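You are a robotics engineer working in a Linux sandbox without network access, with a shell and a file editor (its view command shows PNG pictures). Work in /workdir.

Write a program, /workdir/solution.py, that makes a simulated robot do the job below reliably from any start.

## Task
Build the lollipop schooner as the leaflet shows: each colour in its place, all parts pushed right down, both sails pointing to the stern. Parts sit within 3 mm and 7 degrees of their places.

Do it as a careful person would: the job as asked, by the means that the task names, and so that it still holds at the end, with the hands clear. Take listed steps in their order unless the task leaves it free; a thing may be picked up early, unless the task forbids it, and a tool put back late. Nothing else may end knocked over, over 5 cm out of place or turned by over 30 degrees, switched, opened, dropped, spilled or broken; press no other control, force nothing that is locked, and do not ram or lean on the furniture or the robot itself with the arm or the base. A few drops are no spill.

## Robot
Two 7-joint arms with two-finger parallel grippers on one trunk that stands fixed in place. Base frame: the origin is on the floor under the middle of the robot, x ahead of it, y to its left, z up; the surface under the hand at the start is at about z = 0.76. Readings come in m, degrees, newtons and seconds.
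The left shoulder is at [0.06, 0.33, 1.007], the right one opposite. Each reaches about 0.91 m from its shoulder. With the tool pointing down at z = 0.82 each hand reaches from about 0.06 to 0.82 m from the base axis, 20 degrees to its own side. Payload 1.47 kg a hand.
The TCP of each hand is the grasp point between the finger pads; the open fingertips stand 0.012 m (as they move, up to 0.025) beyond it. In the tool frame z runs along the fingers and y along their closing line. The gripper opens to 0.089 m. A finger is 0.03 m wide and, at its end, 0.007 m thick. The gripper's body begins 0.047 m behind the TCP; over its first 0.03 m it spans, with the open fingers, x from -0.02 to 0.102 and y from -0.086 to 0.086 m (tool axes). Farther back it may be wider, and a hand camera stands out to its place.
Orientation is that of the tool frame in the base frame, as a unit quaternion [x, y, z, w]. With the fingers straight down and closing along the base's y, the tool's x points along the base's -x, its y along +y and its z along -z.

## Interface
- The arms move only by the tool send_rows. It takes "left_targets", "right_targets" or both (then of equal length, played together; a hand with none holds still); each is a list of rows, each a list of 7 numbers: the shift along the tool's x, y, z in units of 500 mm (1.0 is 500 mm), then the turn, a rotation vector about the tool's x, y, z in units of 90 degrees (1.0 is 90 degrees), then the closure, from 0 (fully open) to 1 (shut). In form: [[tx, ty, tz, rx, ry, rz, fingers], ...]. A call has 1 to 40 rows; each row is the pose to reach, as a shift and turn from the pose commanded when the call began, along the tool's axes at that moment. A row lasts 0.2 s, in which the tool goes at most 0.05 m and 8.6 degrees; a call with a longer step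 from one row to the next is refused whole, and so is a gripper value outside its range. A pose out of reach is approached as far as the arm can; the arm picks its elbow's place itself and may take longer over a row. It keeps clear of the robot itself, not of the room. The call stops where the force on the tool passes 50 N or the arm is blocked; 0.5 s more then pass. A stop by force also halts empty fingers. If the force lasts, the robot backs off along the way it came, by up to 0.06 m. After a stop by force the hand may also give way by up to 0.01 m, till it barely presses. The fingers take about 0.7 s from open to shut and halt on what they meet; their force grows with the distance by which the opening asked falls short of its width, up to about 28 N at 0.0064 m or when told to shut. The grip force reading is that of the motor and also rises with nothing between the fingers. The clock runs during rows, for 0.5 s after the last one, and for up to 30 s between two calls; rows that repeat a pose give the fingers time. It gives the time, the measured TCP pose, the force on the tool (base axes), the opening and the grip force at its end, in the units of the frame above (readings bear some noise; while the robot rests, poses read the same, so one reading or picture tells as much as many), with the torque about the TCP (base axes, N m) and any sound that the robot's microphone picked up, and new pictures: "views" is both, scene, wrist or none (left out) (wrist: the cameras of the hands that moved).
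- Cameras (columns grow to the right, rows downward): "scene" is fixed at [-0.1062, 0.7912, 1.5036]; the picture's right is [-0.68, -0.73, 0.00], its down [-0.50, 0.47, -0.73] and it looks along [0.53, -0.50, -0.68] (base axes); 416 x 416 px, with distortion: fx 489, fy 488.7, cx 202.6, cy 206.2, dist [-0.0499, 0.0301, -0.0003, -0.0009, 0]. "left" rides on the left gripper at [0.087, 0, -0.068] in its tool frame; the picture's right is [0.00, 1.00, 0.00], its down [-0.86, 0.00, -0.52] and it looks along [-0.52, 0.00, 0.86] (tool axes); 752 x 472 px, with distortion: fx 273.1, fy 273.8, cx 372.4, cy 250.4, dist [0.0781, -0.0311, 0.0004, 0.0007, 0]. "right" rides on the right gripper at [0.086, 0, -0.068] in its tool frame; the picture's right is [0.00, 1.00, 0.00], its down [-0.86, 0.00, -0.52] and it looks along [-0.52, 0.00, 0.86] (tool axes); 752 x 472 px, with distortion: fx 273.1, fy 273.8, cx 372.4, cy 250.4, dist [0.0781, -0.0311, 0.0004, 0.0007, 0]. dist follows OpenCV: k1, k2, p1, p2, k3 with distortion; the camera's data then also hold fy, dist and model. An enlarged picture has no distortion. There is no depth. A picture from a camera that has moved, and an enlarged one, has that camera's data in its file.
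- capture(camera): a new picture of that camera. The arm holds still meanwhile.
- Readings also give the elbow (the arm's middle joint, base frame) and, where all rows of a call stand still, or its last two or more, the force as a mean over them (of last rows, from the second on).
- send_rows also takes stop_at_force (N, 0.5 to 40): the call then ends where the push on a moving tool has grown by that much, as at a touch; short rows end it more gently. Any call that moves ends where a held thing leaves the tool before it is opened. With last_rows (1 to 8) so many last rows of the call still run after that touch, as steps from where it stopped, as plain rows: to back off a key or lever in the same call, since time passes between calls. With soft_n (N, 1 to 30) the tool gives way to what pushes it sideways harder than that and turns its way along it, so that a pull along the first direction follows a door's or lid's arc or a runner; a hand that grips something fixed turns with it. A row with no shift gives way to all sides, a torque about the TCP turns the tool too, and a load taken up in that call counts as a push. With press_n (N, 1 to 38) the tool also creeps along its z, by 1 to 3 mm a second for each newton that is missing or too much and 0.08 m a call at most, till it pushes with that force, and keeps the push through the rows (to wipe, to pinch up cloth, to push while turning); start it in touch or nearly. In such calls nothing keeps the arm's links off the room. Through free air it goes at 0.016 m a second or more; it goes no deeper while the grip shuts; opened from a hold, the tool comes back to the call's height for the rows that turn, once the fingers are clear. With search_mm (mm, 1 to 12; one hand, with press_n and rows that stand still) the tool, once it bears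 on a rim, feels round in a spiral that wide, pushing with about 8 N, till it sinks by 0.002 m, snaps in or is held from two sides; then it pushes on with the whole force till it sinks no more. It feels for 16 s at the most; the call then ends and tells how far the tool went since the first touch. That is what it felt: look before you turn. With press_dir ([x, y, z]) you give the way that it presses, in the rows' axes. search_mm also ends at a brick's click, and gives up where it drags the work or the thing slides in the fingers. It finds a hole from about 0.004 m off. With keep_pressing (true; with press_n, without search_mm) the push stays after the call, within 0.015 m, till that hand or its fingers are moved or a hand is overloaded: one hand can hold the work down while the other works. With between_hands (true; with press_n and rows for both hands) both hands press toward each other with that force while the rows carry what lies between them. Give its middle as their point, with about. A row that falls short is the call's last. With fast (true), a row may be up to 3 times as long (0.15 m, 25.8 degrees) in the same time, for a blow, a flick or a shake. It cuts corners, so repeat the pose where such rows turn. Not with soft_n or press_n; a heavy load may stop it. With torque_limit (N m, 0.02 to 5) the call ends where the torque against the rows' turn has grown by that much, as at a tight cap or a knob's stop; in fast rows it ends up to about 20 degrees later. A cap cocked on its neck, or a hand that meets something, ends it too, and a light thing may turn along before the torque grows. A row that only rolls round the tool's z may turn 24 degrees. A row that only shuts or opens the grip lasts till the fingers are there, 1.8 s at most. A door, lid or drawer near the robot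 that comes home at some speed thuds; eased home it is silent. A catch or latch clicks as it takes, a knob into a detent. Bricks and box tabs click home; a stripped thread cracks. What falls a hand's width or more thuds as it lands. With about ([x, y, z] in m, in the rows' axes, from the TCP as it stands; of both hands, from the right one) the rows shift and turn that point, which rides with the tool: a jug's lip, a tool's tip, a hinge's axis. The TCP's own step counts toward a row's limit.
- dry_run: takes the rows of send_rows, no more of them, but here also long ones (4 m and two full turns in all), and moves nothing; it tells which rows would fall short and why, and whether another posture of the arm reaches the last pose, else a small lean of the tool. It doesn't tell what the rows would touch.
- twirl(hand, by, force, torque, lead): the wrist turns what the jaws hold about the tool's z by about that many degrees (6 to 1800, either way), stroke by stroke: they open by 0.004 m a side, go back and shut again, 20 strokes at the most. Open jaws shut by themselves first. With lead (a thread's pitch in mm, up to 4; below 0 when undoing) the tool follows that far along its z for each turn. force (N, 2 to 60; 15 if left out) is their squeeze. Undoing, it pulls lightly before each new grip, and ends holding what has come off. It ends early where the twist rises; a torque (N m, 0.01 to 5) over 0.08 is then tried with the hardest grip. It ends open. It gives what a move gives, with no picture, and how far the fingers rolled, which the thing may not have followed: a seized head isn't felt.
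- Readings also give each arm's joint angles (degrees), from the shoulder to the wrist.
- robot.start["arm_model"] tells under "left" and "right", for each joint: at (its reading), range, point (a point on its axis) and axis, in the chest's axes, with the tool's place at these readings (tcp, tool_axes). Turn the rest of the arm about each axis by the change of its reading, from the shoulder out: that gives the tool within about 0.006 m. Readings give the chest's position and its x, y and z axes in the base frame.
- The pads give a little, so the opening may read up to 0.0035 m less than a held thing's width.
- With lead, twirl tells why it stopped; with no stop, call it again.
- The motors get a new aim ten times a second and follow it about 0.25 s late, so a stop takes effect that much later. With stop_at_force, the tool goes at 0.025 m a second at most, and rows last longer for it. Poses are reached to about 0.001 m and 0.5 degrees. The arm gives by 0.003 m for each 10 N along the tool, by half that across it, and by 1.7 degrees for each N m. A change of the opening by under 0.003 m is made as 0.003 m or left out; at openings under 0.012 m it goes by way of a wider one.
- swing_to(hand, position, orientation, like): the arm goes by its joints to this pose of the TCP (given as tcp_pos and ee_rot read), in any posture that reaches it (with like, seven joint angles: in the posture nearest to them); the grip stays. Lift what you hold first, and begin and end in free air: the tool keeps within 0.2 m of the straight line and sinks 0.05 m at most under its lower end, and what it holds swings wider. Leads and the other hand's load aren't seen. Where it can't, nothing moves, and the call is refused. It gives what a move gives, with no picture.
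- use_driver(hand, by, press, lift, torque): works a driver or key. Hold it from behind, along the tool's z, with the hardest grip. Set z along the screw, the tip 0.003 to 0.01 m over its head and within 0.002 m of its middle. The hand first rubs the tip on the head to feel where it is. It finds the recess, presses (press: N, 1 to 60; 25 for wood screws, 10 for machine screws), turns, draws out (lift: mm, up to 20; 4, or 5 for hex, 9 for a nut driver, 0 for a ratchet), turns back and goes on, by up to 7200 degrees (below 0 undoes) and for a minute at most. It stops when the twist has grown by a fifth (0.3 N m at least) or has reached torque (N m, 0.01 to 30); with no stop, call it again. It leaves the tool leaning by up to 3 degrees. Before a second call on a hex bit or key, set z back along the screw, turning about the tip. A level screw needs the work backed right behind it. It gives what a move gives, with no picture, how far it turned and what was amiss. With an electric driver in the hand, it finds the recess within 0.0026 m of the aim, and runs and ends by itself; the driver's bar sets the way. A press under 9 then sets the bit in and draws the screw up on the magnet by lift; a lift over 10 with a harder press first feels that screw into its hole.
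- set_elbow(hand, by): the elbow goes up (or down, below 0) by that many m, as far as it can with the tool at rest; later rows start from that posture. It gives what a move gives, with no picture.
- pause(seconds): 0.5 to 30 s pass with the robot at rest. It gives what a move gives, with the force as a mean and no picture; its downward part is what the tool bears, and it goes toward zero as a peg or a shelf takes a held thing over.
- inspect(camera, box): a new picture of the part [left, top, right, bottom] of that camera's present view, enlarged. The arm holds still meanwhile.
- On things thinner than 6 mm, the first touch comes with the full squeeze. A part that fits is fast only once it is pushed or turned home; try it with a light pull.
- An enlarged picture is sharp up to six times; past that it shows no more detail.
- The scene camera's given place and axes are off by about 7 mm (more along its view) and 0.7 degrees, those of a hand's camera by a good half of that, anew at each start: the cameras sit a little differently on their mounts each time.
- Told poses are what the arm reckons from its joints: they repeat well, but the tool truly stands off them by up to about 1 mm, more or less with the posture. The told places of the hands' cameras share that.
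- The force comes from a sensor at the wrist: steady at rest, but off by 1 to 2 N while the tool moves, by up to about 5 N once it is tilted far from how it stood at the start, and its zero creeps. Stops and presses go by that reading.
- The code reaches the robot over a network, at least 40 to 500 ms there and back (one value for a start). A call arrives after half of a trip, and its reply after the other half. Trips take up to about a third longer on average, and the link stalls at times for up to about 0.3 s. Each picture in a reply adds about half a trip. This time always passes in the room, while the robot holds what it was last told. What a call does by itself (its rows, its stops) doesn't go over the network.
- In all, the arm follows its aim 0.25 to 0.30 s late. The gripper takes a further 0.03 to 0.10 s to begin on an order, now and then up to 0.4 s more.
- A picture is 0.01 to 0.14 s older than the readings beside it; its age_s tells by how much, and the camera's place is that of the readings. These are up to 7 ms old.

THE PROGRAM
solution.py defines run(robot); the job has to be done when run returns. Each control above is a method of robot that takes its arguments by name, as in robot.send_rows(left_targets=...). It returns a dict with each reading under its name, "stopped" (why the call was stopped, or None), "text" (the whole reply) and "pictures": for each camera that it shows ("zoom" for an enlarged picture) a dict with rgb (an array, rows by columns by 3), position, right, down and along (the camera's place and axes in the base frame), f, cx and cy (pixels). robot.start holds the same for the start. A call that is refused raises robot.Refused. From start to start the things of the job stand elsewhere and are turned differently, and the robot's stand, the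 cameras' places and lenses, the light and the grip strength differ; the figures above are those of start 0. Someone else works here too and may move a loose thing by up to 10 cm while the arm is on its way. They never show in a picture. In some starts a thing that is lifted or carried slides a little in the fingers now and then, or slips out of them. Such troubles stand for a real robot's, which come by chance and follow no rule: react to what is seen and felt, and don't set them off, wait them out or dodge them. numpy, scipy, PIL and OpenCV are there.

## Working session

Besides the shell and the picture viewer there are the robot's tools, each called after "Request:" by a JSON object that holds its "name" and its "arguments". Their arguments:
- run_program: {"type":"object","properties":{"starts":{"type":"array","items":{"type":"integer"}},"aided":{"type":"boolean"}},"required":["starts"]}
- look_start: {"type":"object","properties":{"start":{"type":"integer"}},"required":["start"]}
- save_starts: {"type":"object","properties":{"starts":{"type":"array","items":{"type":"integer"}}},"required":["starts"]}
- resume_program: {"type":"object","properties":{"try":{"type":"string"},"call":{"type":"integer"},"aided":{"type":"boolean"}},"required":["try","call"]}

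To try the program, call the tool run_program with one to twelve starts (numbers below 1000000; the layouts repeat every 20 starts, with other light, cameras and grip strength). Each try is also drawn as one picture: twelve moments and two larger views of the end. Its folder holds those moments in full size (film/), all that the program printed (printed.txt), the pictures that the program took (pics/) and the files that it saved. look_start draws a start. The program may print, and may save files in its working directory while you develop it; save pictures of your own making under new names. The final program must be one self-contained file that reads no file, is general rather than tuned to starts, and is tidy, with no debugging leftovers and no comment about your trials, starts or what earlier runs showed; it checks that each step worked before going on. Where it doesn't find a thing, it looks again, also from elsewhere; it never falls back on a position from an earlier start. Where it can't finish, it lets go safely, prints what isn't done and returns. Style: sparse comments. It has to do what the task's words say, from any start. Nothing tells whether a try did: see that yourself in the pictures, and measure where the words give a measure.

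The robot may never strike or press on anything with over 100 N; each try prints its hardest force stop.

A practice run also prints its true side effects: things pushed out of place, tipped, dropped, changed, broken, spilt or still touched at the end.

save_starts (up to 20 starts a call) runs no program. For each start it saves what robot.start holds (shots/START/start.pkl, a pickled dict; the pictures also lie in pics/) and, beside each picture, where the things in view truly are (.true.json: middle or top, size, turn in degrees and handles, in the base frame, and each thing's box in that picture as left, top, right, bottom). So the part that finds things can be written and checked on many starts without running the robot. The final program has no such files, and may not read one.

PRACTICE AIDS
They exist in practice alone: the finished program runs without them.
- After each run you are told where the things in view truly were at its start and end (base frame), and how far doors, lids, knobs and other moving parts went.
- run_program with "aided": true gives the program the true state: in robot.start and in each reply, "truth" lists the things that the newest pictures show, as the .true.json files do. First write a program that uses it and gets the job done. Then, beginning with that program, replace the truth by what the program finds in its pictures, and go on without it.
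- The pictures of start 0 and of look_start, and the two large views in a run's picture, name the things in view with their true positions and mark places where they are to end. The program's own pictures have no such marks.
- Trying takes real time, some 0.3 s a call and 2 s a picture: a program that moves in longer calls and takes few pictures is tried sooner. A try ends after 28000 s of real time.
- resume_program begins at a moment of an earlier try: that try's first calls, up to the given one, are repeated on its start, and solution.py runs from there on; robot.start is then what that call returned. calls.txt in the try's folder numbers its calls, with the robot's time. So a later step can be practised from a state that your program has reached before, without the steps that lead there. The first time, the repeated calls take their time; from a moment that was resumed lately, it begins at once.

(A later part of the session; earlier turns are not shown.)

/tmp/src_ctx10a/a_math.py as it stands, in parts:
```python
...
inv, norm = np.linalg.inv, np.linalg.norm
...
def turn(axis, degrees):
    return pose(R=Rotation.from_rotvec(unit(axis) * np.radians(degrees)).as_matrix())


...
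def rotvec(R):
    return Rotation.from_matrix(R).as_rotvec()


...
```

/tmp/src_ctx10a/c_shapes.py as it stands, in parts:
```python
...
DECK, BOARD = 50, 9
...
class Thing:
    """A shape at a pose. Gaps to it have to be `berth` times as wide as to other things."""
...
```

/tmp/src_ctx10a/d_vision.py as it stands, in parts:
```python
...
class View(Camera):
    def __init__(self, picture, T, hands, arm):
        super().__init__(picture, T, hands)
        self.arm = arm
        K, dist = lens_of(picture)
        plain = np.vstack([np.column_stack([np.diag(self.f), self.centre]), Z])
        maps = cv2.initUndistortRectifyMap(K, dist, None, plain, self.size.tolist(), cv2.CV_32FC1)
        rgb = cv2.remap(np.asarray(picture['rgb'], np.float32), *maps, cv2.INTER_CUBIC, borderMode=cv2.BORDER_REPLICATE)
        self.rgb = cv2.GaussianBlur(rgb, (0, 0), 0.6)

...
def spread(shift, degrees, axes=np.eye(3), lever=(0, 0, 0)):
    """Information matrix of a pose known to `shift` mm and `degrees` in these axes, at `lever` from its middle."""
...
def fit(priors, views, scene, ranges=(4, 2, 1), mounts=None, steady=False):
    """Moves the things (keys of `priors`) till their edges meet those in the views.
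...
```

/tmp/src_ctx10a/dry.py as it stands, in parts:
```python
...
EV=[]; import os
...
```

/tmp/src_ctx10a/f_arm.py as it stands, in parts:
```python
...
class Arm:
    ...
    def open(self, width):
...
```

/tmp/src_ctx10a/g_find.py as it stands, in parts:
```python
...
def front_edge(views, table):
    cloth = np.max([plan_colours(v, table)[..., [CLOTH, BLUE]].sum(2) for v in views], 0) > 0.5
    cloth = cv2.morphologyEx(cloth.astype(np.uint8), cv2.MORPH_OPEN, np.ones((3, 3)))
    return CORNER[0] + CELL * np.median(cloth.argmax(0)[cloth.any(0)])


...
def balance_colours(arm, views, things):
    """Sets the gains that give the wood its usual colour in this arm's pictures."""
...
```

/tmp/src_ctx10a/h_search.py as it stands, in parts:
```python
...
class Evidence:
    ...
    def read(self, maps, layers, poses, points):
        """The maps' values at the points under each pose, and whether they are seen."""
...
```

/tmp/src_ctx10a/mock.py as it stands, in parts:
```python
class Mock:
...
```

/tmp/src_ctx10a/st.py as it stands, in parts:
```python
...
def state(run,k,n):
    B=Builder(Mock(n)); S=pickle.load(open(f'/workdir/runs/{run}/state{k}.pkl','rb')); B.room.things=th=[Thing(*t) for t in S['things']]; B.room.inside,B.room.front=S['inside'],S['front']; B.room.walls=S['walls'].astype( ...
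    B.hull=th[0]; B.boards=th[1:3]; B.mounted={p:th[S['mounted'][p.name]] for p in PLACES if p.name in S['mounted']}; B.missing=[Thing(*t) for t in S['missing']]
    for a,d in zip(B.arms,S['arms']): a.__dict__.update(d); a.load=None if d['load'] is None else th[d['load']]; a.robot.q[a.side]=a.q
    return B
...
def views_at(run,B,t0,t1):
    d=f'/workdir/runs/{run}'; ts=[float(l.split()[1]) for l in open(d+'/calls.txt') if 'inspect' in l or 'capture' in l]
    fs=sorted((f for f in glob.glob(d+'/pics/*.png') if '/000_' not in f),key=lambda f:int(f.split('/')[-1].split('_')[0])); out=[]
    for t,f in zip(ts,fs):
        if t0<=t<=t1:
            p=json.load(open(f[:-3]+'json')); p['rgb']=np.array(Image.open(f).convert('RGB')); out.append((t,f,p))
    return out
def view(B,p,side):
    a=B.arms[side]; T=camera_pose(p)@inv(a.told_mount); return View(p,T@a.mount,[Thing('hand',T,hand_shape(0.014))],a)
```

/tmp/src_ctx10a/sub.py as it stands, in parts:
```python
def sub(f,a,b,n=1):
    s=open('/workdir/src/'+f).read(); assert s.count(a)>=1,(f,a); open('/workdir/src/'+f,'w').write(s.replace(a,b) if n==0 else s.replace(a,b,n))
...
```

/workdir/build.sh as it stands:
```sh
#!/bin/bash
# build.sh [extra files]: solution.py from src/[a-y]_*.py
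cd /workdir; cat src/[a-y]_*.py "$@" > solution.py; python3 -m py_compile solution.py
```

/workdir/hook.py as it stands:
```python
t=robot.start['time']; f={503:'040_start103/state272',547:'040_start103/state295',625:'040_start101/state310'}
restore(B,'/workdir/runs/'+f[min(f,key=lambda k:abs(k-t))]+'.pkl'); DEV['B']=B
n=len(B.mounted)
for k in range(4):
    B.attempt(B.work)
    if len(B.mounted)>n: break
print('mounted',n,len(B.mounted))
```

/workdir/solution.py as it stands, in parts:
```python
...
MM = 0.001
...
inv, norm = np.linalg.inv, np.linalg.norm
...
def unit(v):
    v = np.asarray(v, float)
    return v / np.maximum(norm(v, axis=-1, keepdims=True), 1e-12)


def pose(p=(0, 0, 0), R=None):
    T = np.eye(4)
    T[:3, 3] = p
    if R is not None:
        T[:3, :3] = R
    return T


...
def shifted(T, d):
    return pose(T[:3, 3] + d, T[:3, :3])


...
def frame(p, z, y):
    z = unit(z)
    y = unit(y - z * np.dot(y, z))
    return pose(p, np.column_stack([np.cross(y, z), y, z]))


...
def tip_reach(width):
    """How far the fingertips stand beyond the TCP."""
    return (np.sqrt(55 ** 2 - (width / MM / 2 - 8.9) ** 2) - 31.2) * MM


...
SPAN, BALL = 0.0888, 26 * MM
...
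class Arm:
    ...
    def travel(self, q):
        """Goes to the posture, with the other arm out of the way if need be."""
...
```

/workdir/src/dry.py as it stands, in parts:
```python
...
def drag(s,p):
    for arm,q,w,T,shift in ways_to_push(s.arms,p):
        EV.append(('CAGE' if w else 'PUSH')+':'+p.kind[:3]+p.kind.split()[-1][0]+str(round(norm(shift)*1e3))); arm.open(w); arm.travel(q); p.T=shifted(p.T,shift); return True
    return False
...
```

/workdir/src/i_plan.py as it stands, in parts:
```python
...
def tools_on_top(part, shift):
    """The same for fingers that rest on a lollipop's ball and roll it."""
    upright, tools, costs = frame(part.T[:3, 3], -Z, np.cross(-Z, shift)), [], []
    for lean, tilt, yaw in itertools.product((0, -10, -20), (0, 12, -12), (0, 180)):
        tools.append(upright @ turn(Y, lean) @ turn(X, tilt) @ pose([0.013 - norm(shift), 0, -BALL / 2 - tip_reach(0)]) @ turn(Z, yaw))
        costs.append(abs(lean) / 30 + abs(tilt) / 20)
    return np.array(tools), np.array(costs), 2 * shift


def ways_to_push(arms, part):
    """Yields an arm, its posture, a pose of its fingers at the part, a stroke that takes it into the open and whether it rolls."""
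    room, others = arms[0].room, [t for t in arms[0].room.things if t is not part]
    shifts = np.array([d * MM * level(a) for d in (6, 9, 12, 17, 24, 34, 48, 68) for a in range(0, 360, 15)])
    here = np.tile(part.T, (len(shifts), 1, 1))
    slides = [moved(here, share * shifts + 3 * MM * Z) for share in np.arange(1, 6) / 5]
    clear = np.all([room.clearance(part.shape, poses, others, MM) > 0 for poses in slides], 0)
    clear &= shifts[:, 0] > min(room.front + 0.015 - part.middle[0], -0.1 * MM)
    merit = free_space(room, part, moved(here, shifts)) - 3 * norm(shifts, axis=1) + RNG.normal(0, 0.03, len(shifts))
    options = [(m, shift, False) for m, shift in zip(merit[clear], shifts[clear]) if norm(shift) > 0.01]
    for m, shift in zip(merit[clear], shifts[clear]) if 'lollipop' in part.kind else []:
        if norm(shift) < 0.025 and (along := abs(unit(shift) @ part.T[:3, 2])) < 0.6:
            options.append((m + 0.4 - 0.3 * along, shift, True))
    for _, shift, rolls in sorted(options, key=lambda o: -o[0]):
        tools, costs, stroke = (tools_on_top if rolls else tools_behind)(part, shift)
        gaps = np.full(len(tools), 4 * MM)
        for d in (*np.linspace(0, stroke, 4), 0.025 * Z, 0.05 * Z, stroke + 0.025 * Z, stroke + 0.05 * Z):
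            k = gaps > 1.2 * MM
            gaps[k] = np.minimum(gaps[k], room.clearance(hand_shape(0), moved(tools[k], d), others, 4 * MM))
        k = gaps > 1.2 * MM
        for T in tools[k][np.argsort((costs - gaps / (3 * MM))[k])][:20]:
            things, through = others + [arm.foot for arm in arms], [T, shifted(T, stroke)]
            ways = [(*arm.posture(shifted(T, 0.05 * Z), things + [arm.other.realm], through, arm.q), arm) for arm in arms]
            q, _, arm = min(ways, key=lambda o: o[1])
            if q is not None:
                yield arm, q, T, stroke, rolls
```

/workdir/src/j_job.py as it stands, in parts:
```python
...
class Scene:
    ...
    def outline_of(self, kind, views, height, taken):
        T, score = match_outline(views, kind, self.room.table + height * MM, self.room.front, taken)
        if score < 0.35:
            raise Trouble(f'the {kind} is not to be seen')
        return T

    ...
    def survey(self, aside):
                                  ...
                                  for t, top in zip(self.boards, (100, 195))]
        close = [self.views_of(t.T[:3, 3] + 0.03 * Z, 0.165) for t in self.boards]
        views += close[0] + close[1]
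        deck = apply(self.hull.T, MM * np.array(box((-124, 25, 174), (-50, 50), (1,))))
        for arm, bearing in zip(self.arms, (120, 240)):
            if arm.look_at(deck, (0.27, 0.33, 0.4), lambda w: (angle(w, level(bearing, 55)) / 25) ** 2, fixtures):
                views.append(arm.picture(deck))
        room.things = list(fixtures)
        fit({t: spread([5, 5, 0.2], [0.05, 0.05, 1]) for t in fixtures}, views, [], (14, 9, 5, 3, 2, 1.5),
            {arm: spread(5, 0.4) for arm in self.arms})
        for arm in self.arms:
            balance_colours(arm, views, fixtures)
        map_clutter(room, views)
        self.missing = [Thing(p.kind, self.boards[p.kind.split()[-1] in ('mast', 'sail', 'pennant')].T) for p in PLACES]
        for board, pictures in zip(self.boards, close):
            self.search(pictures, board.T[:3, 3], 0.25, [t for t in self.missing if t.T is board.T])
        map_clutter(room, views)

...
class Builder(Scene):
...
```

```bash
cd /workdir && export OMP_NUM_THREADS=1 OPENBLAS_NUM_THREADS=1 && rm -f hook.py && ./build.sh && cat > /tmp/c2.py <<'E'
exec(open('/workdir/src/st.py').read())
import re
def test(n,mode):
    run=f'040_start{n}'; d=f'/workdir/runs/{run}'
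    k=min(int(f.split('state')[-1][:-4]) for f in glob.glob(d+'/state*.pkl'))
    B=state(run,k,n); fin=[a.mount for a in B.arms]; F0=[t.T for t in B.room.things[:3]]
    for a in B.arms: a.mount=a.told_mount; a.balance=np.ones(3,np.float32)
    calls=[l for l in open(d+'/calls.txt') if 'inspect' in l or 'capture' in l]
    P=views_at(run,B,0,1e9)[:12]
    sides=[]
    for l in calls[:12]: sides.append(int('right' in l))
    if mode==0: print(calls[:2],sides,[f.split('/')[-1] for t,f,p in P])
    return B,P,fin,F0
B,P,fin,F0=test(101,0)
E
python3 /tmp/c2.py; ls shots | tr '\n' ' '; head -30 runs/040_start101/log.txt
```

```text
['7 9.3 s capture\n', '8 9.6 s capture\n'] [0, 0, 0, 0, 0, 0, 0, 0, 0, 0, 0, 0] ['008_left.png', '009_right.png', '012_right.png', '014_right.png', '017_right.png', '019_right.png', '022_left.png', '024_left.png', '027_left.png', '029_left.png', '036_zoom.png', '038_zoom.png']
0 1 10 101 11 12 13 14 15 16 17 18 19 2 20 21 22 23 24 25 26 27 28 29 3 30 31 32 33 34 35 36 37 38 39 4 5 6 7 8 9    0     0 > survey  0
   8     9   fit1 survey hull sup 0.79/484 moved[ 3.6 -7.1 -0.3] 1.5deg err[ 6.1 -5.5  0.2] tilt 0/0
   8     9   fit1 survey lollipop board sup 0.73/412 moved[ 12.5 -11.3   0.4] 0.1deg err[ 8.5 -8.3  0.9] tilt 0/0
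   8     9   fit1 survey rigging board sup 0.82/435 moved[ 2.3 -1.   0.1] 0.3deg err[ 4.3 -0.   0.6] tilt 0/0
  31    47   fit2 survey hull sup 0.83/2094 moved[-4.2  4.5 -0.2] 0.3deg err[ 1.9 -1.   0. ] tilt 0/0
  31    47   fit2 survey lollipop board sup 0.73/1754 moved[-6.7  7.9  0.1] 0.1deg 
  31    47   fit2 survey rigging board sup 0.78/1544 moved[-3.8 -0.2  0.2] 0.3deg err[ 0.5 -0.2  0.8] tilt 0/0
  31    47   fit3 search cabin sup 0.77/319 moved[-0.1 -0.   0.1] 0.2deg err[ 1.7 -0.9  0.8] tilt 3/0
  31    47   fit3 search rudder sup 0.75/323 moved[-0.  -0.1 -0.3] 1.2deg err[ 1.3 -0.9 -0.3] tilt 81/84
  31    47   fit3 search red lollipop sup 0.80/420 moved[ 0.3  0.  -0.5] 0.9deg err[ 1.6 -1.1  0.6] tilt 90/90
  31    47   fit3 search lifebuoy sup 0.73/323 moved[0.  0.2 0.2] 0.2deg err[ 2.1 -0.4  0.8] tilt 1/0
  31    47   fit3 search teal lollipop sup 0.76/349 moved[0.  0.1 0.2] 0.9deg err[2.3 0.2 0.5] tilt 79/80
  31    47   fit3 search red lollipop sup 0.78/374 moved[ 0.  -0.1 -0.2] 0.9deg err[1.6 0.6 0.6] tilt 80/80
  31    47   fit3 search teal lollipop sup 0.76/378 moved[ 0.1 -0.1 -0.5] 0.2deg err[ 1.  -1.   0.8] tilt 90/90
  31    47   fit4 search white sail sup 0.74/797 moved[-0.1  0.  -0.3] 0.0deg err[0.5 0.1 0.8] tilt 1/1
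  31    47   fit4 search red sail sup 0.72/550 moved[ 0.  -0.  -0.5] 0.1deg err[ 0.5 -0.4  1.2] tilt 1/1
  31    47   fit4 search mast sup 0.78/452 moved[ 0.1  0.1 -0.1] 1.2deg err[ 0.6 -0.3  0.5] tilt 0/0
  31    47   fit4 search blue pennant sup 0.74/141 moved[ 0.1  0.1 -0.7] 2.3deg err[-0.8 -1.   1.4] tilt 2/0
  31    47   fit4 search yellow pennant sup 0.76/126 moved[-0.1  0.1 -0.9] 1.3deg err[-0.6 -0.5 -2.1] tilt 6/0
  31    47   fit4 search mast sup 0.74/325 moved[ 0.   0.1 -0.2] 0.4deg err[ 0.5 -0.5  0.4] tilt 0/0
  31    47 < survey None  cpu 30
  31    47 > plan  rudder rudder 0.002
  31    47 < plan 5.83  right cost 2.3 w24 tilts [6] at[-29.   24.  -31.8]  cpu 8
  31    47 > mount  rudder rudder  right cost 2.3 w24 tilts [6] at[-29.   24.  -31.8]
  31    47   > pick  rudder  right cost 2.3 w24 tilts [6] at[-29.   24.  -31.8]
  31    47     > park left 
  32    79     < park True  cpu 0
  36    87     fit5 look_again rudder sup 0.72/143 moved[-1.7  2.6 -1.7] 4.5deg err[-0.4  1.7 -2. ] tilt 84/84
  36    87     > close_on  right rudder  0.024
  38    92     < close_on True width 24.0 cpu 0
```

Request:
{"name": "save_starts", "arguments": {"starts": [103,106,108,115,118]}}

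```text
shots/103: start.pkl, pics/000_scene.true.json, pics/000_right.true.json, pics/000_left.true.json
shots/106: start.pkl, pics/000_scene.true.json, pics/000_right.true.json, pics/000_left.true.json
shots/108: start.pkl, pics/000_scene.true.json, pics/000_right.true.json, pics/000_left.true.json
shots/115: start.pkl, pics/000_scene.true.json, pics/000_right.true.json, pics/000_left.true.json
shots/118: start.pkl, pics/000_scene.true.json, pics/000_right.true.json, pics/000_left.true.json
```

```bash
cd /workdir && cat src/mock.py src/plan0.py | head -60; ls shots/101 shots/101/pics; head -c 900 shots/101/pics/000_scene.true.json
```

```text
class Mock:
    class Refused(Exception): pass
    def __init__(s,n):
        s.start=S=pickle.load(open(f'/workdir/shots/{n}/start.pkl','rb')); S['truth']=[]
        for c in ('scene','left','right'): S['truth']+=json.load(open(f'/workdir/shots/{n}/pics/000_{c}.true.json'))['things']
        s.ch={k:Chain(S['arm_model'][k],pose(S['chest position'],np.array(S['chest axes']).T)) for k in ('left','right')}
        s.q={k:np.radians(S[k+'_joint angles']) for k in s.ch}; s.w={k:0.0888 for k in s.ch}; s.t=0; s.n=0; s.pics=0
    def T(s,k): return s.ch[k].forward(s.q[k])[0][0]
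    def reply(s):
        r=dict(stopped=None,text='',time=s.t); s.n+=1
        for k in s.ch:
            T=s.T(k); r.update({k+'_tcp_pos':T[:3,3],k+'_ee_rot':Rotation.from_matrix(T[:3,:3]).as_quat(),k+'_joint angles':np.degrees(s.q[k]),k+'_gripper_width':s.w[k],k+'_ft_force':[0,0,0],k+'_finger_force':5})
        return r
    def swing_to(s,hand,position,orientation,like): s.t+=0.8+np.abs(np.radians(like)-s.q[hand]).max(); s.q[hand]=np.radians(like); return s.reply()
    def send_rows(s,left_targets=None,right_targets=None,**kw):
        k,rows=('left',left_targets) if left_targets else ('right',right_targets); T0=s.T(k); assert len(rows)<=40
        for r in rows[len(rows)%3::3]+rows[-1:]:
            s.q[k]=s.ch[k].track((T0@twist(np.r_[np.array(r[:3])*0.5,np.array(r[3:6])*np.pi/2]))[None],s.q[k][None])[0][0]
        s.w[k]=0.0888*(1-r[6]); s.t+=0.5+0.2*len(rows); return s.reply()
    def capture(s,camera):
        p=dict(s.start['pictures'][camera]); C=s.T(camera)@MOUNT0; s.pics+=1
        p.update(position=C[:3,3],right=C[:3,0],down=C[:3,1],along=C[:3,2]); return dict(pictures={camera:p,'zoom':p},truth=s.start['truth'])
    def inspect(s,camera,box): return s.capture(camera)
# offline planning test over the layouts with true poses
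exec(open('/workdir/src/det.py').read().split("if __name__")[0]); exec(open('/workdir/src/mock.py').read())
def scene(n):
    V,F,T,room=setup(n); B=Builder(Mock(n)); B.room.__dict__.update(room.__dict__); B.hull=F[0]; B.boards=F[1:]
    B.room.things+=[Thing(k,P@pose([0,0,0.006*(k=='lifebuoy')])) for k,P,_ in pickle.load(open(f'/workdir/data/det{n}.pkl','rb'))]
    map_clutter(B.room,V)
    return B
if __name__=='__main__':
  for n in map(int,sys.argv[1:]):
    B=scene(n); s=f'{n}'; t0=time.time()
    for step in STEPS:
        for place in step:
            for margin in MARGINS:
                parts=[t for t in B.loose() if t.kind==place.kind]; tight='t'*(margin<0.002)
                plans=[(p,t) for t in parts if (p:=B.plan(t,place,margin))]
                if plans: break
            (cost,source,c),part=min(plans,key=lambda o:o[0][0],default=((0,B.pick_site(parts[0],margin),None),parts[0]))
            tl=lambda T: f'{angle(T[:3,2],-Z):.0f}'
            s+=f" {place.kind[:2]+place.kind.split()[-1][0]}:"+(f"{c.arm.side[0].upper()}{cost:.1f}"+('H' if len(c.poses)==1 else '')+tight+('s' if c.width==0.004 else '') if c else 'NONE')
            if not c: s+=f'(g{len(choose(source.pinches,[source],300))})'
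            part.T=B.goal(place); B.mounted[place]=part
    print(s,round(time.time()-t0),flush=True)
shots/101:
pics
start.pkl

shots/101/pics:
000_left.json
000_left.png
000_left.true.json
000_right.json
000_right.png
000_right.true.json
000_scene.json
000_scene.png
000_scene.true.json
{"time_s": 0.0, "things": [{"name": "boat hull", "centre": [0.416, 0.192, 0.789], "size": [0.298, 0.1, 0.059], "yaw": 62.0, "tilt": 0, "foot_top_z": [0.76, 0.819], "box": [188, 173, 312, 220]}, {"name": "mast", "centre": [0.379, 0.527, 0.867], "size": [0.016, 0.016, 0.188], "yaw": -93.0, "tilt": 0, "foot_top_z": [0.773, 0.961], "box": [135, 235, 150, 286]}, {"name": "red sail", "centre": [0.519, 0.432, 0.817], "size": [0.081, 0.018, 0.098], "yaw": -93.0, "tilt": 1, "foot_top_z": [0.768, 0.867], "box": [130, 195, 160, 235]}, {"name": "yellow pennant", "centre": [0.417, 0.597, 0.779], "size": [0.047, 0.014, 0.021], "yaw": -124.0, "tilt": 0, "foot_top_z": [0.769, 0.79], "box": [97, 288, 120, 298]}, {"name": "mast", "centre": [0.375, 0.452, 0.867], "size": [0.016, 0.016, 0.188], "yaw": -93.0, "tilt": 0, "foot_top_z": [0.773, 0.961], "box": [169, 215, 178, 268]}, {"name": "white sail", "centr
```

```bash
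cd /workdir && export OMP_NUM_THREADS=1 OPENBLAS_NUM_THREADS=1 && cat > /tmp/c2.py <<'E'
exec(open('/workdir/src/st.py').read())
def test(n,mode):
    run=f'040_start{n}'; d=f'/workdir/runs/{run}'
    B=Builder(Mock(n)); room=B.room
    P=views_at(run,B,0,1e9)[:14]
    truth={t['name']:np.array(t['centre']) for t in B.arms[0].robot.start['truth']}
    V=[]
    t_end=[float(l.split()[1]) for l in open(d+'/log.txt') if '< survey' in l][0]
    nz=0
    for t,f,p in P:
        if 'zoom' in f:
            if nz>1: break
            side=nz; nz+=1
        else: side=int('right' in f)
        V.append(view(B,p,side))
    views=V[:2]
    room.front, B.boards = front_edge(views, room.table), []
    for _ in range(2):
        T = B.outline_of('lollipop board', views, BOARD, B.boards)
        B.boards.append(Thing('lollipop board', T @ turn(Z, 180 * (T[0, 0] < 0))))
    right, left = sorted(B.boards, key=lambda t: t.T[1, 3])
    B.boards = [Thing('lollipop board', right.T), Thing('rigging board', left.T)]
    B.hull = Thing('hull', B.outline_of('hull', views, DECK, B.boards))
    F=[B.hull]+B.boards
    T0=[v.T for v in views]; M={arm: spread(5, 0.4) for arm in B.arms}
    def show(s): print(n,mode,s,[((t.middle-truth['boat hull' if t.kind=='hull' else t.kind])[:2]*1e3).round(1).tolist() for t in F if ('boat hull' if t.kind=='hull' else t.kind) in truth],[((inv(a.told_mount)@a.mount)[:3,3]*1e3).round(1).tolist()+(np.degrees(rotvec((inv(a.told_mount)@a.mount)[:3,:3]))).round(2).tolist() for a in B.arms],flush=True)
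    fit({t: spread([8, 8, 0.2], [0.05, 0.05, 2]) for t in F}, views, [], (16, 10, 6, 4))
    if mode>=1:
        for v,T in zip(views,T0): v.T=T
    for arm in B.arms: balance_colours(arm, views, F)
    fit({t: spread([5, 5, 0.2], [0.05, 0.05, 1]) for t in F}, V, [], (14, 9, 5, 3, 2, 1.5),M) if mode<2 else \
    fit({t: spread([30, 30, 0.2], [0.05, 0.05, 3]) for t in F}, V, [], (14, 9, 5, 3, 2, 1.5),M)
    show('2nd')
for n in (101,103,106,108,115,118):
    for mode in (0,1,2): test(n,mode)
E
time python3 /tmp/c2.py
```

```text
101 0 2nd [[1.9, -1.0], [1.8, -0.5], [0.5, -0.2]] [[-0.7, -1.7, 1.5, 0.28, 0.04, 0.28], [0.7, 0.2, 7.4, 0.2, -0.03, -0.13]]
101 1 2nd [[1.5, -0.8], [1.0, -0.3], [0.5, -0.1]] [[-0.6, -1.8, 1.5, 0.28, 0.02, 0.35], [0.4, 0.8, 8.5, 0.09, -0.18, -0.13]]
101 2 2nd [[1.4, -0.8], [0.7, -0.2], [0.5, -0.1]] [[-0.5, -1.8, 1.5, 0.28, 0.01, 0.36], [0.4, 1.0, 8.5, 0.1, -0.18, -0.12]]
103 0 2nd [[0.1, -1.5], [0.7, -0.7], [0.4, 0.6]] [[-0.3, -1.2, 3.6, 0.22, -0.2, -0.1], [-4.6, -1.9, 7.9, -0.21, 0.28, -0.05]]
103 1 2nd [[-0.3, -1.5], [-0.1, -0.6], [0.4, 0.7]] [[-0.2, -1.2, 3.6, 0.23, -0.23, -0.02], [-4.3, -1.6, 9.1, -0.29, 0.15, -0.01]]
103 2 2nd [[-0.4, -1.5], [-0.1, -0.6], [0.4, 0.7]] [[-0.1, -1.1, 3.6, 0.24, -0.23, -0.02], [-4.3, -1.5, 9.1, -0.28, 0.15, -0.0]]
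106 0 2nd [[0.0, -0.2], [-0.1, 0.4], [-0.8, -0.4]] [[1.1, 1.7, -2.4, -0.28, 0.41, 0.12], [1.3, -0.5, 8.6, -0.08, 0.35, -0.24]]
106 1 2nd [[-0.0, -0.2], [-0.2, 0.3], [-0.8, -0.4]] [[1.2, 1.7, -2.5, -0.28, 0.4, 0.13], [1.2, -0.9, 9.5, -0.06, 0.37, -0.29]]
106 2 2nd [[0.0, -0.1], [-0.1, 0.4], [-0.7, -0.3]] [[1.2, 1.7, -2.5, -0.29, 0.41, 0.12], [1.2, -0.9, 9.5, -0.05, 0.37, -0.3]]
108 0 2nd [[0.1, -0.5]] [[-4.2, -2.7, -5.3, 0.37, 0.07, -0.01], [-3.4, -2.7, -3.8, 0.33, -0.07, 0.37]]
108 1 2nd [[0.1, -0.4]] [[-4.2, -2.7, -5.3, 0.38, 0.07, -0.01], [-3.5, -2.6, -3.6, 0.34, -0.07, 0.46]]
108 2 2nd [[-0.0, -0.5]] [[-4.2, -2.7, -5.3, 0.38, 0.06, 0.01], [-3.4, -2.6, -3.7, 0.34, -0.07, 0.48]]
115 0 2nd [[0.4, -0.1], [-0.3, 0.6]] [[-3.7, 0.0, 7.8, -0.19, -0.3, 0.12], [-4.9, -0.7, -1.8, -0.05, 0.1, 0.04]]
115 1 2nd [[0.6, -0.0], [-0.3, 0.7]] [[-3.9, -0.0, 7.8, -0.2, -0.27, 0.1], [-5.4, -0.9, -2.0, -0.06, 0.09, -0.05]]
115 2 2nd [[0.6, -0.0], [-0.2, 0.7]] [[-3.9, -0.0, 7.8, -0.2, -0.26, 0.11], [-5.4, -0.9, -2.1, -0.06, 0.09, -0.04]]
118 0 2nd [[-0.0, 0.1], [-0.7, 0.2]] [[0.1, -3.4, 7.4, -0.23, -0.39, -0.09], [0.5, -3.0, 1.4, 0.13, 0.09, 0.01]]
118 1 2nd [[0.1, 0.2], [-0.5, 0.3]] [[0.0, -3.4, 7.4, -0.23, -0.37, -0.1], [0.0, -3.0, 1.0, 0.19, 0.09, -0.08]]
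118 2 2nd [[0.1, 0.2], [-0.5, 0.4]] [[-0.0, -3.5, 7.4, -0.23, -0.36, -0.1], [0.1, -3.0, 1.1, 0.2, 0.09, -0.08]]
real	1m33.098s
user	1m26.172s
sys	0m2.748s
```

```bash
cd /workdir && export OMP_NUM_THREADS=1 OPENBLAS_NUM_THREADS=1 && python3 - <<'E'
s=open('/tmp/c2.py').read()
s=s.replace("    show('2nd')\n","""    show('2nd')
    for v,G in zip(V,TOOLS): v.T=G@v.arm.mount
    fit({t: spread([30, 30, 0.2], [0.05, 0.05, 3]) for t in F}, V, [], (3, 2, 1.5),M)
    show('3rd')
    for v,G in zip(V,TOOLS): v.T=G@v.arm.mount
    fit({t: spread([30, 30, 0.2], [0.05, 0.05, 3]) for t in F}, V, [], (3, 2, 1.5),M,steady=True)
    show('std')
""").replace("    views=V[:2]\n","    views=V[:2]; TOOLS=[v.T@inv(v.arm.mount) for v in V]\n").replace("for mode in (0,1,2)","for mode in (2,)")
open('/tmp/c2.py','w').write(s)
E
time python3 /tmp/c2.py
```

```text
101 2 2nd [[1.4, -0.8], [0.7, -0.2], [0.5, -0.1]] [[-0.5, -1.8, 1.5, 0.28, 0.01, 0.36], [0.4, 1.0, 8.5, 0.1, -0.18, -0.12]]
101 2 3rd [[1.0, -0.3], [0.0, 0.4], [0.5, -0.1]] [[-0.1, -1.9, 1.5, 0.28, -0.05, 0.43], [-0.8, 2.0, 8.8, 0.21, -0.05, -0.02]]
101 2 std [[0.9, -0.1], [-0.5, 0.1], [0.7, 0.1]] [[0.3, -2.3, 1.2, 0.22, -0.15, 0.58], [0.1, 1.2, 8.3, 0.06, -0.21, 0.03]]
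103 2 2nd [[-0.4, -1.5], [-0.1, -0.6], [0.4, 0.7]] [[-0.1, -1.1, 3.6, 0.24, -0.23, -0.02], [-4.3, -1.5, 9.1, -0.28, 0.15, -0.0]]
103 2 3rd [[-0.5, -0.3], [-0.5, 0.5], [0.3, 0.1]] [[-0.2, -1.2, 4.1, 0.25, -0.24, 0.01], [-5.1, -0.6, 9.1, -0.19, 0.18, 0.03]]
103 2 std [[-0.4, -0.6], [-0.5, -0.5], [0.3, 0.3]] [[-0.5, -0.6, 3.7, 0.29, -0.21, -0.02], [-4.4, 0.0, 8.5, -0.09, 0.13, 0.06]]
106 2 2nd [[0.0, -0.1], [-0.1, 0.4], [-0.7, -0.3]] [[1.2, 1.7, -2.5, -0.29, 0.41, 0.12], [1.2, -0.9, 9.5, -0.05, 0.37, -0.3]]
106 2 3rd [[0.1, -0.2], [0.0, 0.5], [-0.8, -0.3]] [[1.1, 1.5, -2.6, -0.3, 0.41, 0.1], [1.2, -0.8, 9.8, -0.04, 0.4, -0.31]]
106 2 std [[0.2, -0.7], [0.3, -0.7], [-0.6, -0.4]] [[1.4, 2.1, -3.3, -0.27, 0.4, 0.09], [1.0, -1.3, 9.1, -0.17, 0.41, -0.42]]
108 2 2nd [[-0.0, -0.5]] [[-4.2, -2.7, -5.3, 0.38, 0.06, 0.01], [-3.4, -2.6, -3.7, 0.34, -0.07, 0.48]]
108 2 3rd [[-0.0, -0.5]] [[-4.2, -2.6, -5.4, 0.39, 0.06, 0.01], [-3.4, -2.5, -3.8, 0.36, -0.07, 0.51]]
108 2 std [[0.4, -1.0]] [[-3.8, -2.4, -5.9, 0.41, 0.02, -0.08], [-2.9, -2.5, -4.3, 0.4, -0.14, 0.5]]
115 2 2nd [[0.6, -0.0], [-0.2, 0.7]] [[-3.9, -0.0, 7.8, -0.2, -0.26, 0.11], [-5.4, -0.9, -2.1, -0.06, 0.09, -0.04]]
115 2 3rd [[0.6, 0.0], [-0.1, 0.7]] [[-4.1, -0.2, 7.7, -0.23, -0.24, 0.1], [-5.2, -1.9, -2.0, -0.21, 0.03, -0.14]]
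115 2 std [[0.7, -0.0], [-0.0, 0.8]] [[-3.9, -0.3, 7.8, -0.24, -0.26, 0.1], [-4.9, -2.0, -2.1, -0.23, -0.02, -0.16]]
118 2 2nd [[0.1, 0.2], [-0.5, 0.4]] [[-0.0, -3.5, 7.4, -0.23, -0.36, -0.1], [0.1, -3.0, 1.1, 0.2, 0.09, -0.08]]
118 2 3rd [[0.1, 0.2], [-0.4, 0.4]] [[-0.0, -3.5, 7.4, -0.25, -0.36, -0.1], [0.1, -3.0, 1.1, 0.2, 0.09, -0.08]]
118 2 std [[0.2, 0.0], [-0.6, -0.2]] [[0.1, -3.9, 6.8, -0.3, -0.35, -0.09], [-0.2, -3.0, 0.6, 0.17, 0.11, -0.03]]
real	0m34.159s
user	0m33.715s
sys	0m0.809s
```

```bash
cd /workdir && export OMP_NUM_THREADS=1 OPENBLAS_NUM_THREADS=1 && cat src/sub.py && python3 - <<'E'
exec(open('/workdir/src/sub.py').read())
sub('d_vision.py',"        self.arm = arm\n        K, dist","        self.arm, self.tool = arm, T @ inv(arm.mount)\n        K, dist")
sub('j_job.py',"""        fit({t: spread([5, 5, 0.2], [0.05, 0.05, 1]) for t in fixtures}, views, [], (14, 9, 5, 3, 2, 1.5),
            {arm: spread(5, 0.4) for arm in self.arms})
""","""        for ranges in ((14, 9, 5, 3, 2, 1.5), (3, 2, 1.5)):
            for view in views:
                view.T = view.tool @ view.arm.mount
            fit({t: spread([30, 30, 0.2], [0.05, 0.05, 3]) for t in fixtures}, views, [], ranges,
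                {arm: spread(5, 0.4) for arm in self.arms})
""")
sub('i_plan.py',"""    upright, tools, costs = frame(part.T[:3, 3], -Z, np.cross(-Z, shift)), [], []
    for lean, tilt, yaw in itertools.product((0, -10, -20), (0, 12, -12), (0, 180)):
        tools.append(upright @ turn(Y, lean) @ turn(X, tilt) @ pose([0.013 - norm(shift), 0, -BALL / 2 - tip_reach(0)]) @ turn(Z, yaw))
""","""    upright, tools, costs = frame(part.T[:3, 3], -Z, np.cross(-Z, shift)), [], []
    on_ball = pose([0.013 - norm(shift), 0, -BALL / 2 - tip_reach(0)])
    for lean, tilt, yaw in itertools.product((0, -10, -20), (0, 12, -12), (0, 180)):
        tools.append(upright @ turn(Y, lean) @ turn(X, tilt) @ on_ball @ turn(Z, yaw))
""")
sub('i_plan.py','"""Yields an arm, its posture, a pose of its fingers at the part, a stroke that takes it into the open and whether it rolls."""','"""Yields an arm, its posture, its pose at the part, a stroke that takes that into the open, and whether it rolls."""')
sub('dry.py',"""    for arm,q,w,T,shift in ways_to_push(s.arms,p):
        EV.append(('CAGE' if w else 'PUSH')+':'+p.kind[:3]+p.kind.split()[-1][0]+str(round(norm(shift)*1e3))); arm.open(w); arm.travel(q); p.T=shifted(p.T,shift); return True""","""    for arm,q,T,shift,w in ways_to_push(s.arms,p):
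        shift=shift/2 if w else shift-3*MM*unit(shift)
        EV.append(('ROLL' if w else 'PUSH')+':'+p.kind[:3]+p.kind.split()[-1][0]+str(round(norm(shift)*1e3))); arm.open(0); arm.travel(q); p.T=shifted(p.T,shift); return True""")
E
./build.sh; awk 'length>130' solution.py; ./build.sh src/zdev.py; ls hook.py; cat lg.sh tr.sh
```

```text
def sub(f,a,b,n=1):
    s=open('/workdir/src/'+f).read(); assert s.count(a)>=1,(f,a); open('/workdir/src/'+f,'w').write(s.replace(a,b) if n==0 else s.replace(a,b,n))
def between(f,a,b,new):
    s=open('/workdir/src/'+f).read(); i=s.index(a); j=s.index(b,i+1) if b else len(s); open('/workdir/src/'+f,'w').write(s[:i]+new+s[j:])
# lg.sh RUN [grep -v pattern]: short log
grep -v 'survey\|fit[0-9]* search\|> see_load\|< see_load\|> close_on\|> let_go\|> park\|< pick\|> lower\|> plan' runs/*$1/log.txt | sed 's/stopped in row \([0-9]*\) ([a-z]* hand): the force on the tool changed.*/force row \1/; s/; the commanded pose.*//; s/ cpu [0-9]$//; s/  */ /g' | cut -c1-170
# tr.sh RUN [before] [after]: log round troubles
bash lg.sh $1 | grep -v ' hull sup\|< insert\|> insert\|> verify\|> pick\|< plan\|park True\|fit[0-9]* look_over\|check_all\|< lower True\|< verify' | cut -c1-130 | grep -B${2:-7} -A${3:-2} 'FLIP\|TROUBLE\|CRASH\|SHUT\|BACKOUT\|REFUSED'
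ls: cannot access 'hook.py': No such file or directory
```

Request:
{"name": "run_program", "arguments": {"starts": [120,122,124,129,130,131], "aided": true}}

```text
start 120: the program ran to its end; ended at 1295 s after 643 calls; force stops 0; side effects: none; picture: runs/045_start120/film.png
truly, at the start (base frame, m): boat hull middle [0.454, 0.245, 0.789], turned 10.0 degrees; mast middle [0.381, 0.524, 0.867], turned -88.0 degrees; red sail middle [0.529, 0.442, 0.817], turned -88.0 degrees; yellow pennant middle [0.411, 0.579, 0.779], turned -171.0 degrees; mast middle [0.383, 0.449, 0.867], turned -88.0 degrees; white sail middle [0.463, 0.449, 0.817], turned -88.0 degrees; blue pennant middle [0.332, 0.611, 0.779], turned -73.0 degrees; red lollipop middle [0.502, 0.009, 0.782], turned -16.0 degrees; teal lollipop middle [0.484, -0.072, 0.778], turned -14.0 degrees; teal lollipop middle [0.494, -0.095, 0.778], turned 170.0 degrees; red lollipop middle [0.528, -0.125, 0.811], turned -89.0 degrees; white cabin middle [0.425, 0.023, 0.786], turned 24.0 degrees; small lifebuoy middle [0.456, -0.139, 0.775], turned 69.0 degrees; red rudder middle [0.401, -0.076, 0.775], turned -105.0 degrees; lollipop board middle [0.453, -0.096, 0.785], turned -89.0 degrees; rigging board middle [0.452, 0.507, 0.782], turned -88.0 degrees
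truly, at the end (base frame, m): boat hull middle [0.454, 0.245, 0.789], turned 10.0 degrees; mast middle [0.529, 0.258, 0.881], turned -122.0 degrees; red sail middle [0.498, 0.252, 0.904], turned 11.0 degrees; yellow pennant middle [0.487, 0.325, 0.765], turned 150.0 degrees; mast middle [0.427, 0.24, 0.881], turned -113.0 degrees; white sail middle [0.386, 0.23, 0.903], turned 13.0 degrees; blue pennant middle [0.409, 0.236, 0.97], turned 10.0 degrees; red lollipop middle [0.504, 0.221, 0.825], turned -102.0 degrees; teal lollipop middle [0.493, 0.285, 0.825], turned -54.0 degrees; teal lollipop middle [0.457, 0.212, 0.825], turned 52.0 degrees; red lollipop middle [0.445, 0.277, 0.825], turned 127.0 degrees; white cabin middle [0.372, 0.23, 0.827], turned 10.0 degrees; small lifebuoy middle [0.373, 0.231, 0.842], turned -170.0 degrees; red rudder middle [0.306, 0.219, 0.799], turned 10.0 degrees; lollipop board middle [0.453, -0.096, 0.785], turned -89.0 degrees; schooner leaflet middle [0.72, 0.18, 0.893], turned -90.0 degrees
Trouble: the teal lollipop is not where it was.
Trouble: the teal lollipop is not where it was.
Trouble: the left arm was stopped on its way.
Trouble: no clear way for the left arm.
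Trouble: no clear way for the left arm.
CAP
calls 643 time 1295 real 1847 cpu 331

start 122: the program ran to its end; ended at 914 s after 442 calls; force stops 0; side effects: none; picture: runs/045_start122/film.png
truly, at the start (base frame, m): boat hull middle [0.497, 0.251, 0.789], turned -102.0 degrees; mast middle [0.418, 0.584, 0.867], turned -89.0 degrees; red sail middle [0.565, 0.5, 0.817], turned -89.0 degrees; yellow pennant middle [0.442, 0.453, 0.779], turned 44.0 degrees; mast middle [0.42, 0.509, 0.867], turned -89.0 degrees; white sail middle [0.5, 0.508, 0.817], turned -89.0 degrees; blue pennant middle [0.449, 0.585, 0.779], turned 101.0 degrees; red lollipop middle [0.618, 0.041, 0.782], turned -174.0 degrees; teal lollipop middle [0.548, -0.026, 0.782], turned 7.0 degrees; teal lollipop middle [0.558, -0.181, 0.782], turned -143.0 degrees; red lollipop middle [0.621, -0.117, 0.79], turned 167.0 degrees; white cabin middle [0.379, 0.036, 0.783], turned 94.0 degrees; small lifebuoy middle [0.421, -0.083, 0.775], turned 166.0 degrees; red rudder middle [0.509, 0.058, 0.774], turned 4.0 degrees; rigging board middle [0.489, 0.565, 0.782], turned -89.0 degrees; lollipop board middle [0.512, -0.065, 0.785], turned -90.0 degrees
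truly, at the end (base frame, m): boat hull middle [0.497, 0.251, 0.789], turned -102.0 degrees; mast middle [0.481, 0.176, 0.881], turned -135.0 degrees; red sail middle [0.488, 0.207, 0.904], turned -102.0 degrees; yellow pennant middle [0.485, 0.193, 0.97], turned -102.0 degrees; mast middle [0.502, 0.277, 0.881], turned -112.0 degrees; white sail middle [0.512, 0.319, 0.904], turned -103.0 degrees; blue pennant middle [0.506, 0.296, 0.97], turned -102.0 degrees; red lollipop middle [0.454, 0.214, 0.825], turned 112.0 degrees; teal lollipop middle [0.465, 0.26, 0.825], turned 138.0 degrees; teal lollipop middle [0.52, 0.199, 0.825], turned -155.0 degrees; red lollipop middle [0.531, 0.247, 0.825], turned 110.0 degrees; white cabin middle [0.514, 0.332, 0.827], turned -102.0 degrees; small lifebuoy middle [0.514, 0.331, 0.842], turned -102.0 degrees; red rudder middle [0.528, 0.397, 0.799], turned -102.0 degrees; side plate middle [0.48, -0.49, 0.77], turned -90.0 degrees; rigging board middle [0.488, 0.565, 0.782], turned -89.0 degrees
Trouble: the blue pennant is not where it was.
The schooner is built.
calls 442 time 914 real 1244 cpu 133

start 124: the program ran to its end; ended at 907 s after 452 calls; force stops 0; side effects: none; picture: runs/045_start124/film.png
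truly, at the start (base frame, m): boat hull middle [0.476, 0.263, 0.789], turned -92.0 degrees; mast middle [0.392, 0.585, 0.867], turned -90.0 degrees; red sail middle [0.537, 0.497, 0.817], turned -90.0 degrees; yellow pennant middle [0.456, 0.607, 0.779], turned -81.0 degrees; mast middle [0.392, 0.51, 0.867], turned -90.0 degrees; white sail middle [0.472, 0.507, 0.817], turned -90.0 degrees; blue pennant middle [0.423, 0.672, 0.779], turned -147.0 degrees; red lollipop middle [0.499, 0.039, 0.782], turned -25.0 degrees; teal lollipop middle [0.568, -0.033, 0.79], turned 12.0 degrees; teal lollipop middle [0.57, -0.199, 0.773], turned -48.0 degrees; red lollipop middle [0.488, -0.127, 0.782], turned 164.0 degrees; white cabin middle [0.367, 0.057, 0.786], turned -128.0 degrees; small lifebuoy middle [0.368, -0.171, 0.775], turned -27.0 degrees; red rudder middle [0.475, -0.175, 0.775], turned -89.0 degrees; lollipop board middle [0.462, -0.065, 0.785], turned -90.0 degrees; rigging board middle [0.462, 0.565, 0.782], turned -90.0 degrees
truly, at the end (base frame, m): boat hull middle [0.476, 0.263, 0.789], turned -92.0 degrees; mast middle [0.474, 0.186, 0.881], turned -145.0 degrees; red sail middle [0.475, 0.218, 0.905], turned -92.0 degrees; yellow pennant middle [0.474, 0.203, 0.97], turned -91.0 degrees; mast middle [0.476, 0.29, 0.881], turned -117.0 degrees; white sail middle [0.478, 0.332, 0.904], turned -92.0 degrees; blue pennant middle [0.477, 0.308, 0.97], turned -91.0 degrees; red lollipop middle [0.508, 0.265, 0.825], turned -54.0 degrees; teal lollipop middle [0.508, 0.218, 0.825], turned -45.0 degrees; teal lollipop middle [0.442, 0.268, 0.825], turned 138.0 degrees; red lollipop middle [0.441, 0.219, 0.825], turned -176.0 degrees; white cabin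 middle [0.478, 0.346, 0.827], turned 88.0 degrees; small lifebuoy middle [0.478, 0.346, 0.842], turned -92.0 degrees; red rudder middle [0.48, 0.413, 0.799], turned -92.0 degrees; side plate middle [0.43, -0.49, 0.77], turned -90.0 degrees; rigging board middle [0.462, 0.565, 0.782], turned -90.0 degrees
Trouble: the red lollipop is not where it was.
The schooner is built.
calls 452 time 907 real 1237 cpu 119

start 129: the program ran to its end; ended at 750 s after 433 calls; force stops 0; side effects: none; picture: runs/045_start129/film.png
truly, at the start (base frame, m): boat hull middle [0.443, 0.09, 0.789], turned -92.0 degrees; mast middle [0.381, 0.413, 0.867], turned -87.0 degrees; red sail middle [0.53, 0.332, 0.817], turned -87.0 degrees; yellow pennant middle [0.389, 0.52, 0.779], turned 0.0 degrees; mast middle [0.384, 0.338, 0.867], turned -87.0 degrees; white sail middle [0.464, 0.339, 0.817], turned -87.0 degrees; blue pennant middle [0.37, 0.476, 0.779], turned -50.0 degrees; red lollipop middle [0.605, -0.079, 0.769], turned -158.0 degrees; teal lollipop middle [0.536, -0.186, 0.811], turned -90.0 degrees; teal lollipop middle [0.491, -0.293, 0.782], turned -5.0 degrees; red lollipop middle [0.537, -0.245, 0.811], turned -90.0 degrees; white cabin middle [0.371, -0.113, 0.786], turned -105.0 degrees; small lifebuoy middle [0.336, -0.317, 0.773], turned -17.0 degrees; red rudder middle [0.552, -0.365, 0.771], turned -101.0 degrees; lollipop board middle [0.462, -0.215, 0.785], turned -90.0 degrees; rigging board middle [0.452, 0.396, 0.782], turned -87.0 degrees
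truly, at the end (base frame, m): boat hull middle [0.443, 0.09, 0.789], turned -92.0 degrees; mast middle [0.444, 0.117, 0.881], turned -126.0 degrees; red sail middle [0.442, 0.047, 0.904], turned -92.0 degrees; yellow pennant middle [0.442, 0.033, 0.97], turned -92.0 degrees; mast middle [0.441, 0.015, 0.881], turned -126.0 degrees; white sail middle [0.446, 0.16, 0.903], turned -92.0 degrees; blue pennant middle [0.445, 0.136, 0.97], turned -93.0 degrees; red lollipop middle [0.408, 0.046, 0.825], turned -29.0 degrees; teal lollipop middle [0.475, 0.043, 0.825], turned -85.0 degrees; teal lollipop middle [0.41, 0.094, 0.825], turned 97.0 degrees; red lollipop middle [0.475, 0.093, 0.825], turned 67.0 degrees; white cabin middle [0.446, 0.172, 0.827], turned -92.0 degrees; small lifebuoy middle [0.446, 0.172, 0.842], turned -94.0 degrees; red rudder middle [0.449, 0.239, 0.799], turned -94.0 degrees; side plate middle [0.43, -0.64, 0.77], turned -90.0 degrees; wrapped whale biscuit middle [0.648, 0.647, 0.813], turned -54.0 degrees
Trouble: no hold on the red lollipop.
Trouble: no hold on the red lollipop.
The schooner is built.
calls 433 time 750 real 1177 cpu 127

start 130: the program ran to its end; ended at 873 s after 467 calls; force stops 0; side effects: none; picture: runs/045_start130/film.png
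truly, at the start (base frame, m): boat hull middle [0.494, 0.239, 0.789], turned -92.0 degrees; mast middle [0.423, 0.577, 0.867], turned -89.0 degrees; red sail middle [0.57, 0.493, 0.817], turned -89.0 degrees; yellow pennant middle [0.502, 0.683, 0.779], turned 46.0 degrees; mast middle [0.425, 0.502, 0.867], turned -89.0 degrees; white sail middle [0.505, 0.501, 0.817], turned -89.0 degrees; blue pennant middle [0.403, 0.678, 0.779], turned -92.0 degrees; red lollipop middle [0.673, 0.02, 0.769], turned -125.0 degrees; teal lollipop middle [0.663, -0.064, 0.773], turned -24.0 degrees; teal lollipop middle [0.493, -0.183, 0.779], turned -39.0 degrees; red lollipop middle [0.486, -0.22, 0.774], turned -84.0 degrees; white cabin middle [0.406, -0.183, 0.786], turned 130.0 degrees; small lifebuoy middle [0.384, -0.058, 0.772], turned 114.0 degrees; red rudder middle [0.49, -0.228, 0.766], turned 153.0 degrees; lollipop board middle [0.512, -0.065, 0.785], turned -90.0 degrees; rigging board middle [0.493, 0.558, 0.782], turned -89.0 degrees
truly, at the end (base frame, m): boat hull middle [0.49, 0.242, 0.789], turned -91.0 degrees; mast middle [0.49, 0.167, 0.881], turned -140.0 degrees; red sail middle [0.49, 0.199, 0.904], turned -91.0 degrees; yellow pennant middle [0.49, 0.185, 0.97], turned -90.0 degrees; mast middle [0.491, 0.269, 0.881], turned -125.0 degrees; white sail middle [0.491, 0.312, 0.903], turned -91.0 degrees; blue pennant middle [0.491, 0.288, 0.97], turned -90.0 degrees; red lollipop middle [0.456, 0.199, 0.825], turned -7.0 degrees; teal lollipop middle [0.522, 0.197, 0.825], turned 34.0 degrees; teal lollipop middle [0.458, 0.247, 0.825], turned -161.0 degrees; red lollipop middle [0.524, 0.246, 0.825], turned 147.0 degrees; white cabin middle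 [0.491, 0.326, 0.827], turned 88.0 degrees; small lifebuoy middle [0.491, 0.326, 0.842], turned 178.0 degrees; red rudder middle [0.493, 0.392, 0.799], turned -94.0 degrees; side plate middle [0.48, -0.49, 0.77], turned -90.0 degrees; rigging board middle [0.494, 0.558, 0.782], turned -89.0 degrees
Trouble: the rudder did not come along.
Trouble: the cabin cannot be passed to the other hand.
The schooner is built.
calls 467 time 872 real 1280 cpu 137

start 131: the program ran to its end; ended at 719 s after 427 calls; force stops 0; side effects: none; picture: runs/045_start131/film.png
truly, at the start (base frame, m): boat hull middle [0.51, 0.115, 0.789], turned -136.0 degrees; mast middle [0.432, 0.449, 0.867], turned -90.0 degrees; red sail middle [0.577, 0.363, 0.817], turned -90.0 degrees; yellow pennant middle [0.556, 0.541, 0.779], turned 80.0 degrees; mast middle [0.432, 0.374, 0.867], turned -90.0 degrees; white sail middle [0.512, 0.373, 0.817], turned -90.0 degrees; blue pennant middle [0.557, 0.478, 0.779], turned -90.0 degrees; red lollipop middle [0.609, -0.121, 0.782], turned 172.0 degrees; teal lollipop middle [0.576, -0.183, 0.811], turned -93.0 degrees; teal lollipop middle [0.52, -0.343, 0.782], turned -120.0 degrees; red lollipop middle [0.528, -0.23, 0.782], turned 21.0 degrees; white cabin middle [0.459, -0.096, 0.786], turned 48.0 degrees; small lifebuoy middle [0.394, -0.342, 0.774], turned 67.0 degrees; red rudder middle [0.392, -0.211, 0.775], turned 143.0 degrees; lollipop board middle [0.501, -0.208, 0.785], turned -93.0 degrees; rigging board middle [0.502, 0.43, 0.782], turned -90.0 degrees
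truly, at the end (base frame, m): boat hull middle [0.51, 0.115, 0.789], turned -136.0 degrees; mast middle [0.457, 0.063, 0.881], turned -149.0 degrees; red sail middle [0.48, 0.086, 0.904], turned -135.0 degrees; yellow pennant middle [0.47, 0.076, 0.97], turned -135.0 degrees; mast middle [0.53, 0.134, 0.881], turned -126.0 degrees; white sail middle [0.56, 0.164, 0.904], turned -135.0 degrees; blue pennant middle [0.543, 0.147, 0.97], turned -135.0 degrees; red lollipop middle [0.536, 0.094, 0.825], turned 172.0 degrees; teal lollipop middle [0.502, 0.06, 0.825], turned 143.0 degrees; teal lollipop middle [0.489, 0.141, 0.825], turned 2.0 degrees; red lollipop middle [0.456, 0.107, 0.825], turned 32.0 degrees; white cabin middle [0.57, 0.173, 0.827], turned 44.0 degrees; small lifebuoy middle [0.57, 0.173, 0.842], turned -136.0 degrees; red rudder middle [0.617, 0.22, 0.799], turned -136.0 degrees; side plate middle [0.48, -0.64, 0.77], turned -90.0 degrees; rigging board middle [0.501, 0.43, 0.782], turned -90.0 degrees
The schooner is built.
calls 427 time 719 real 1083 cpu 124
```

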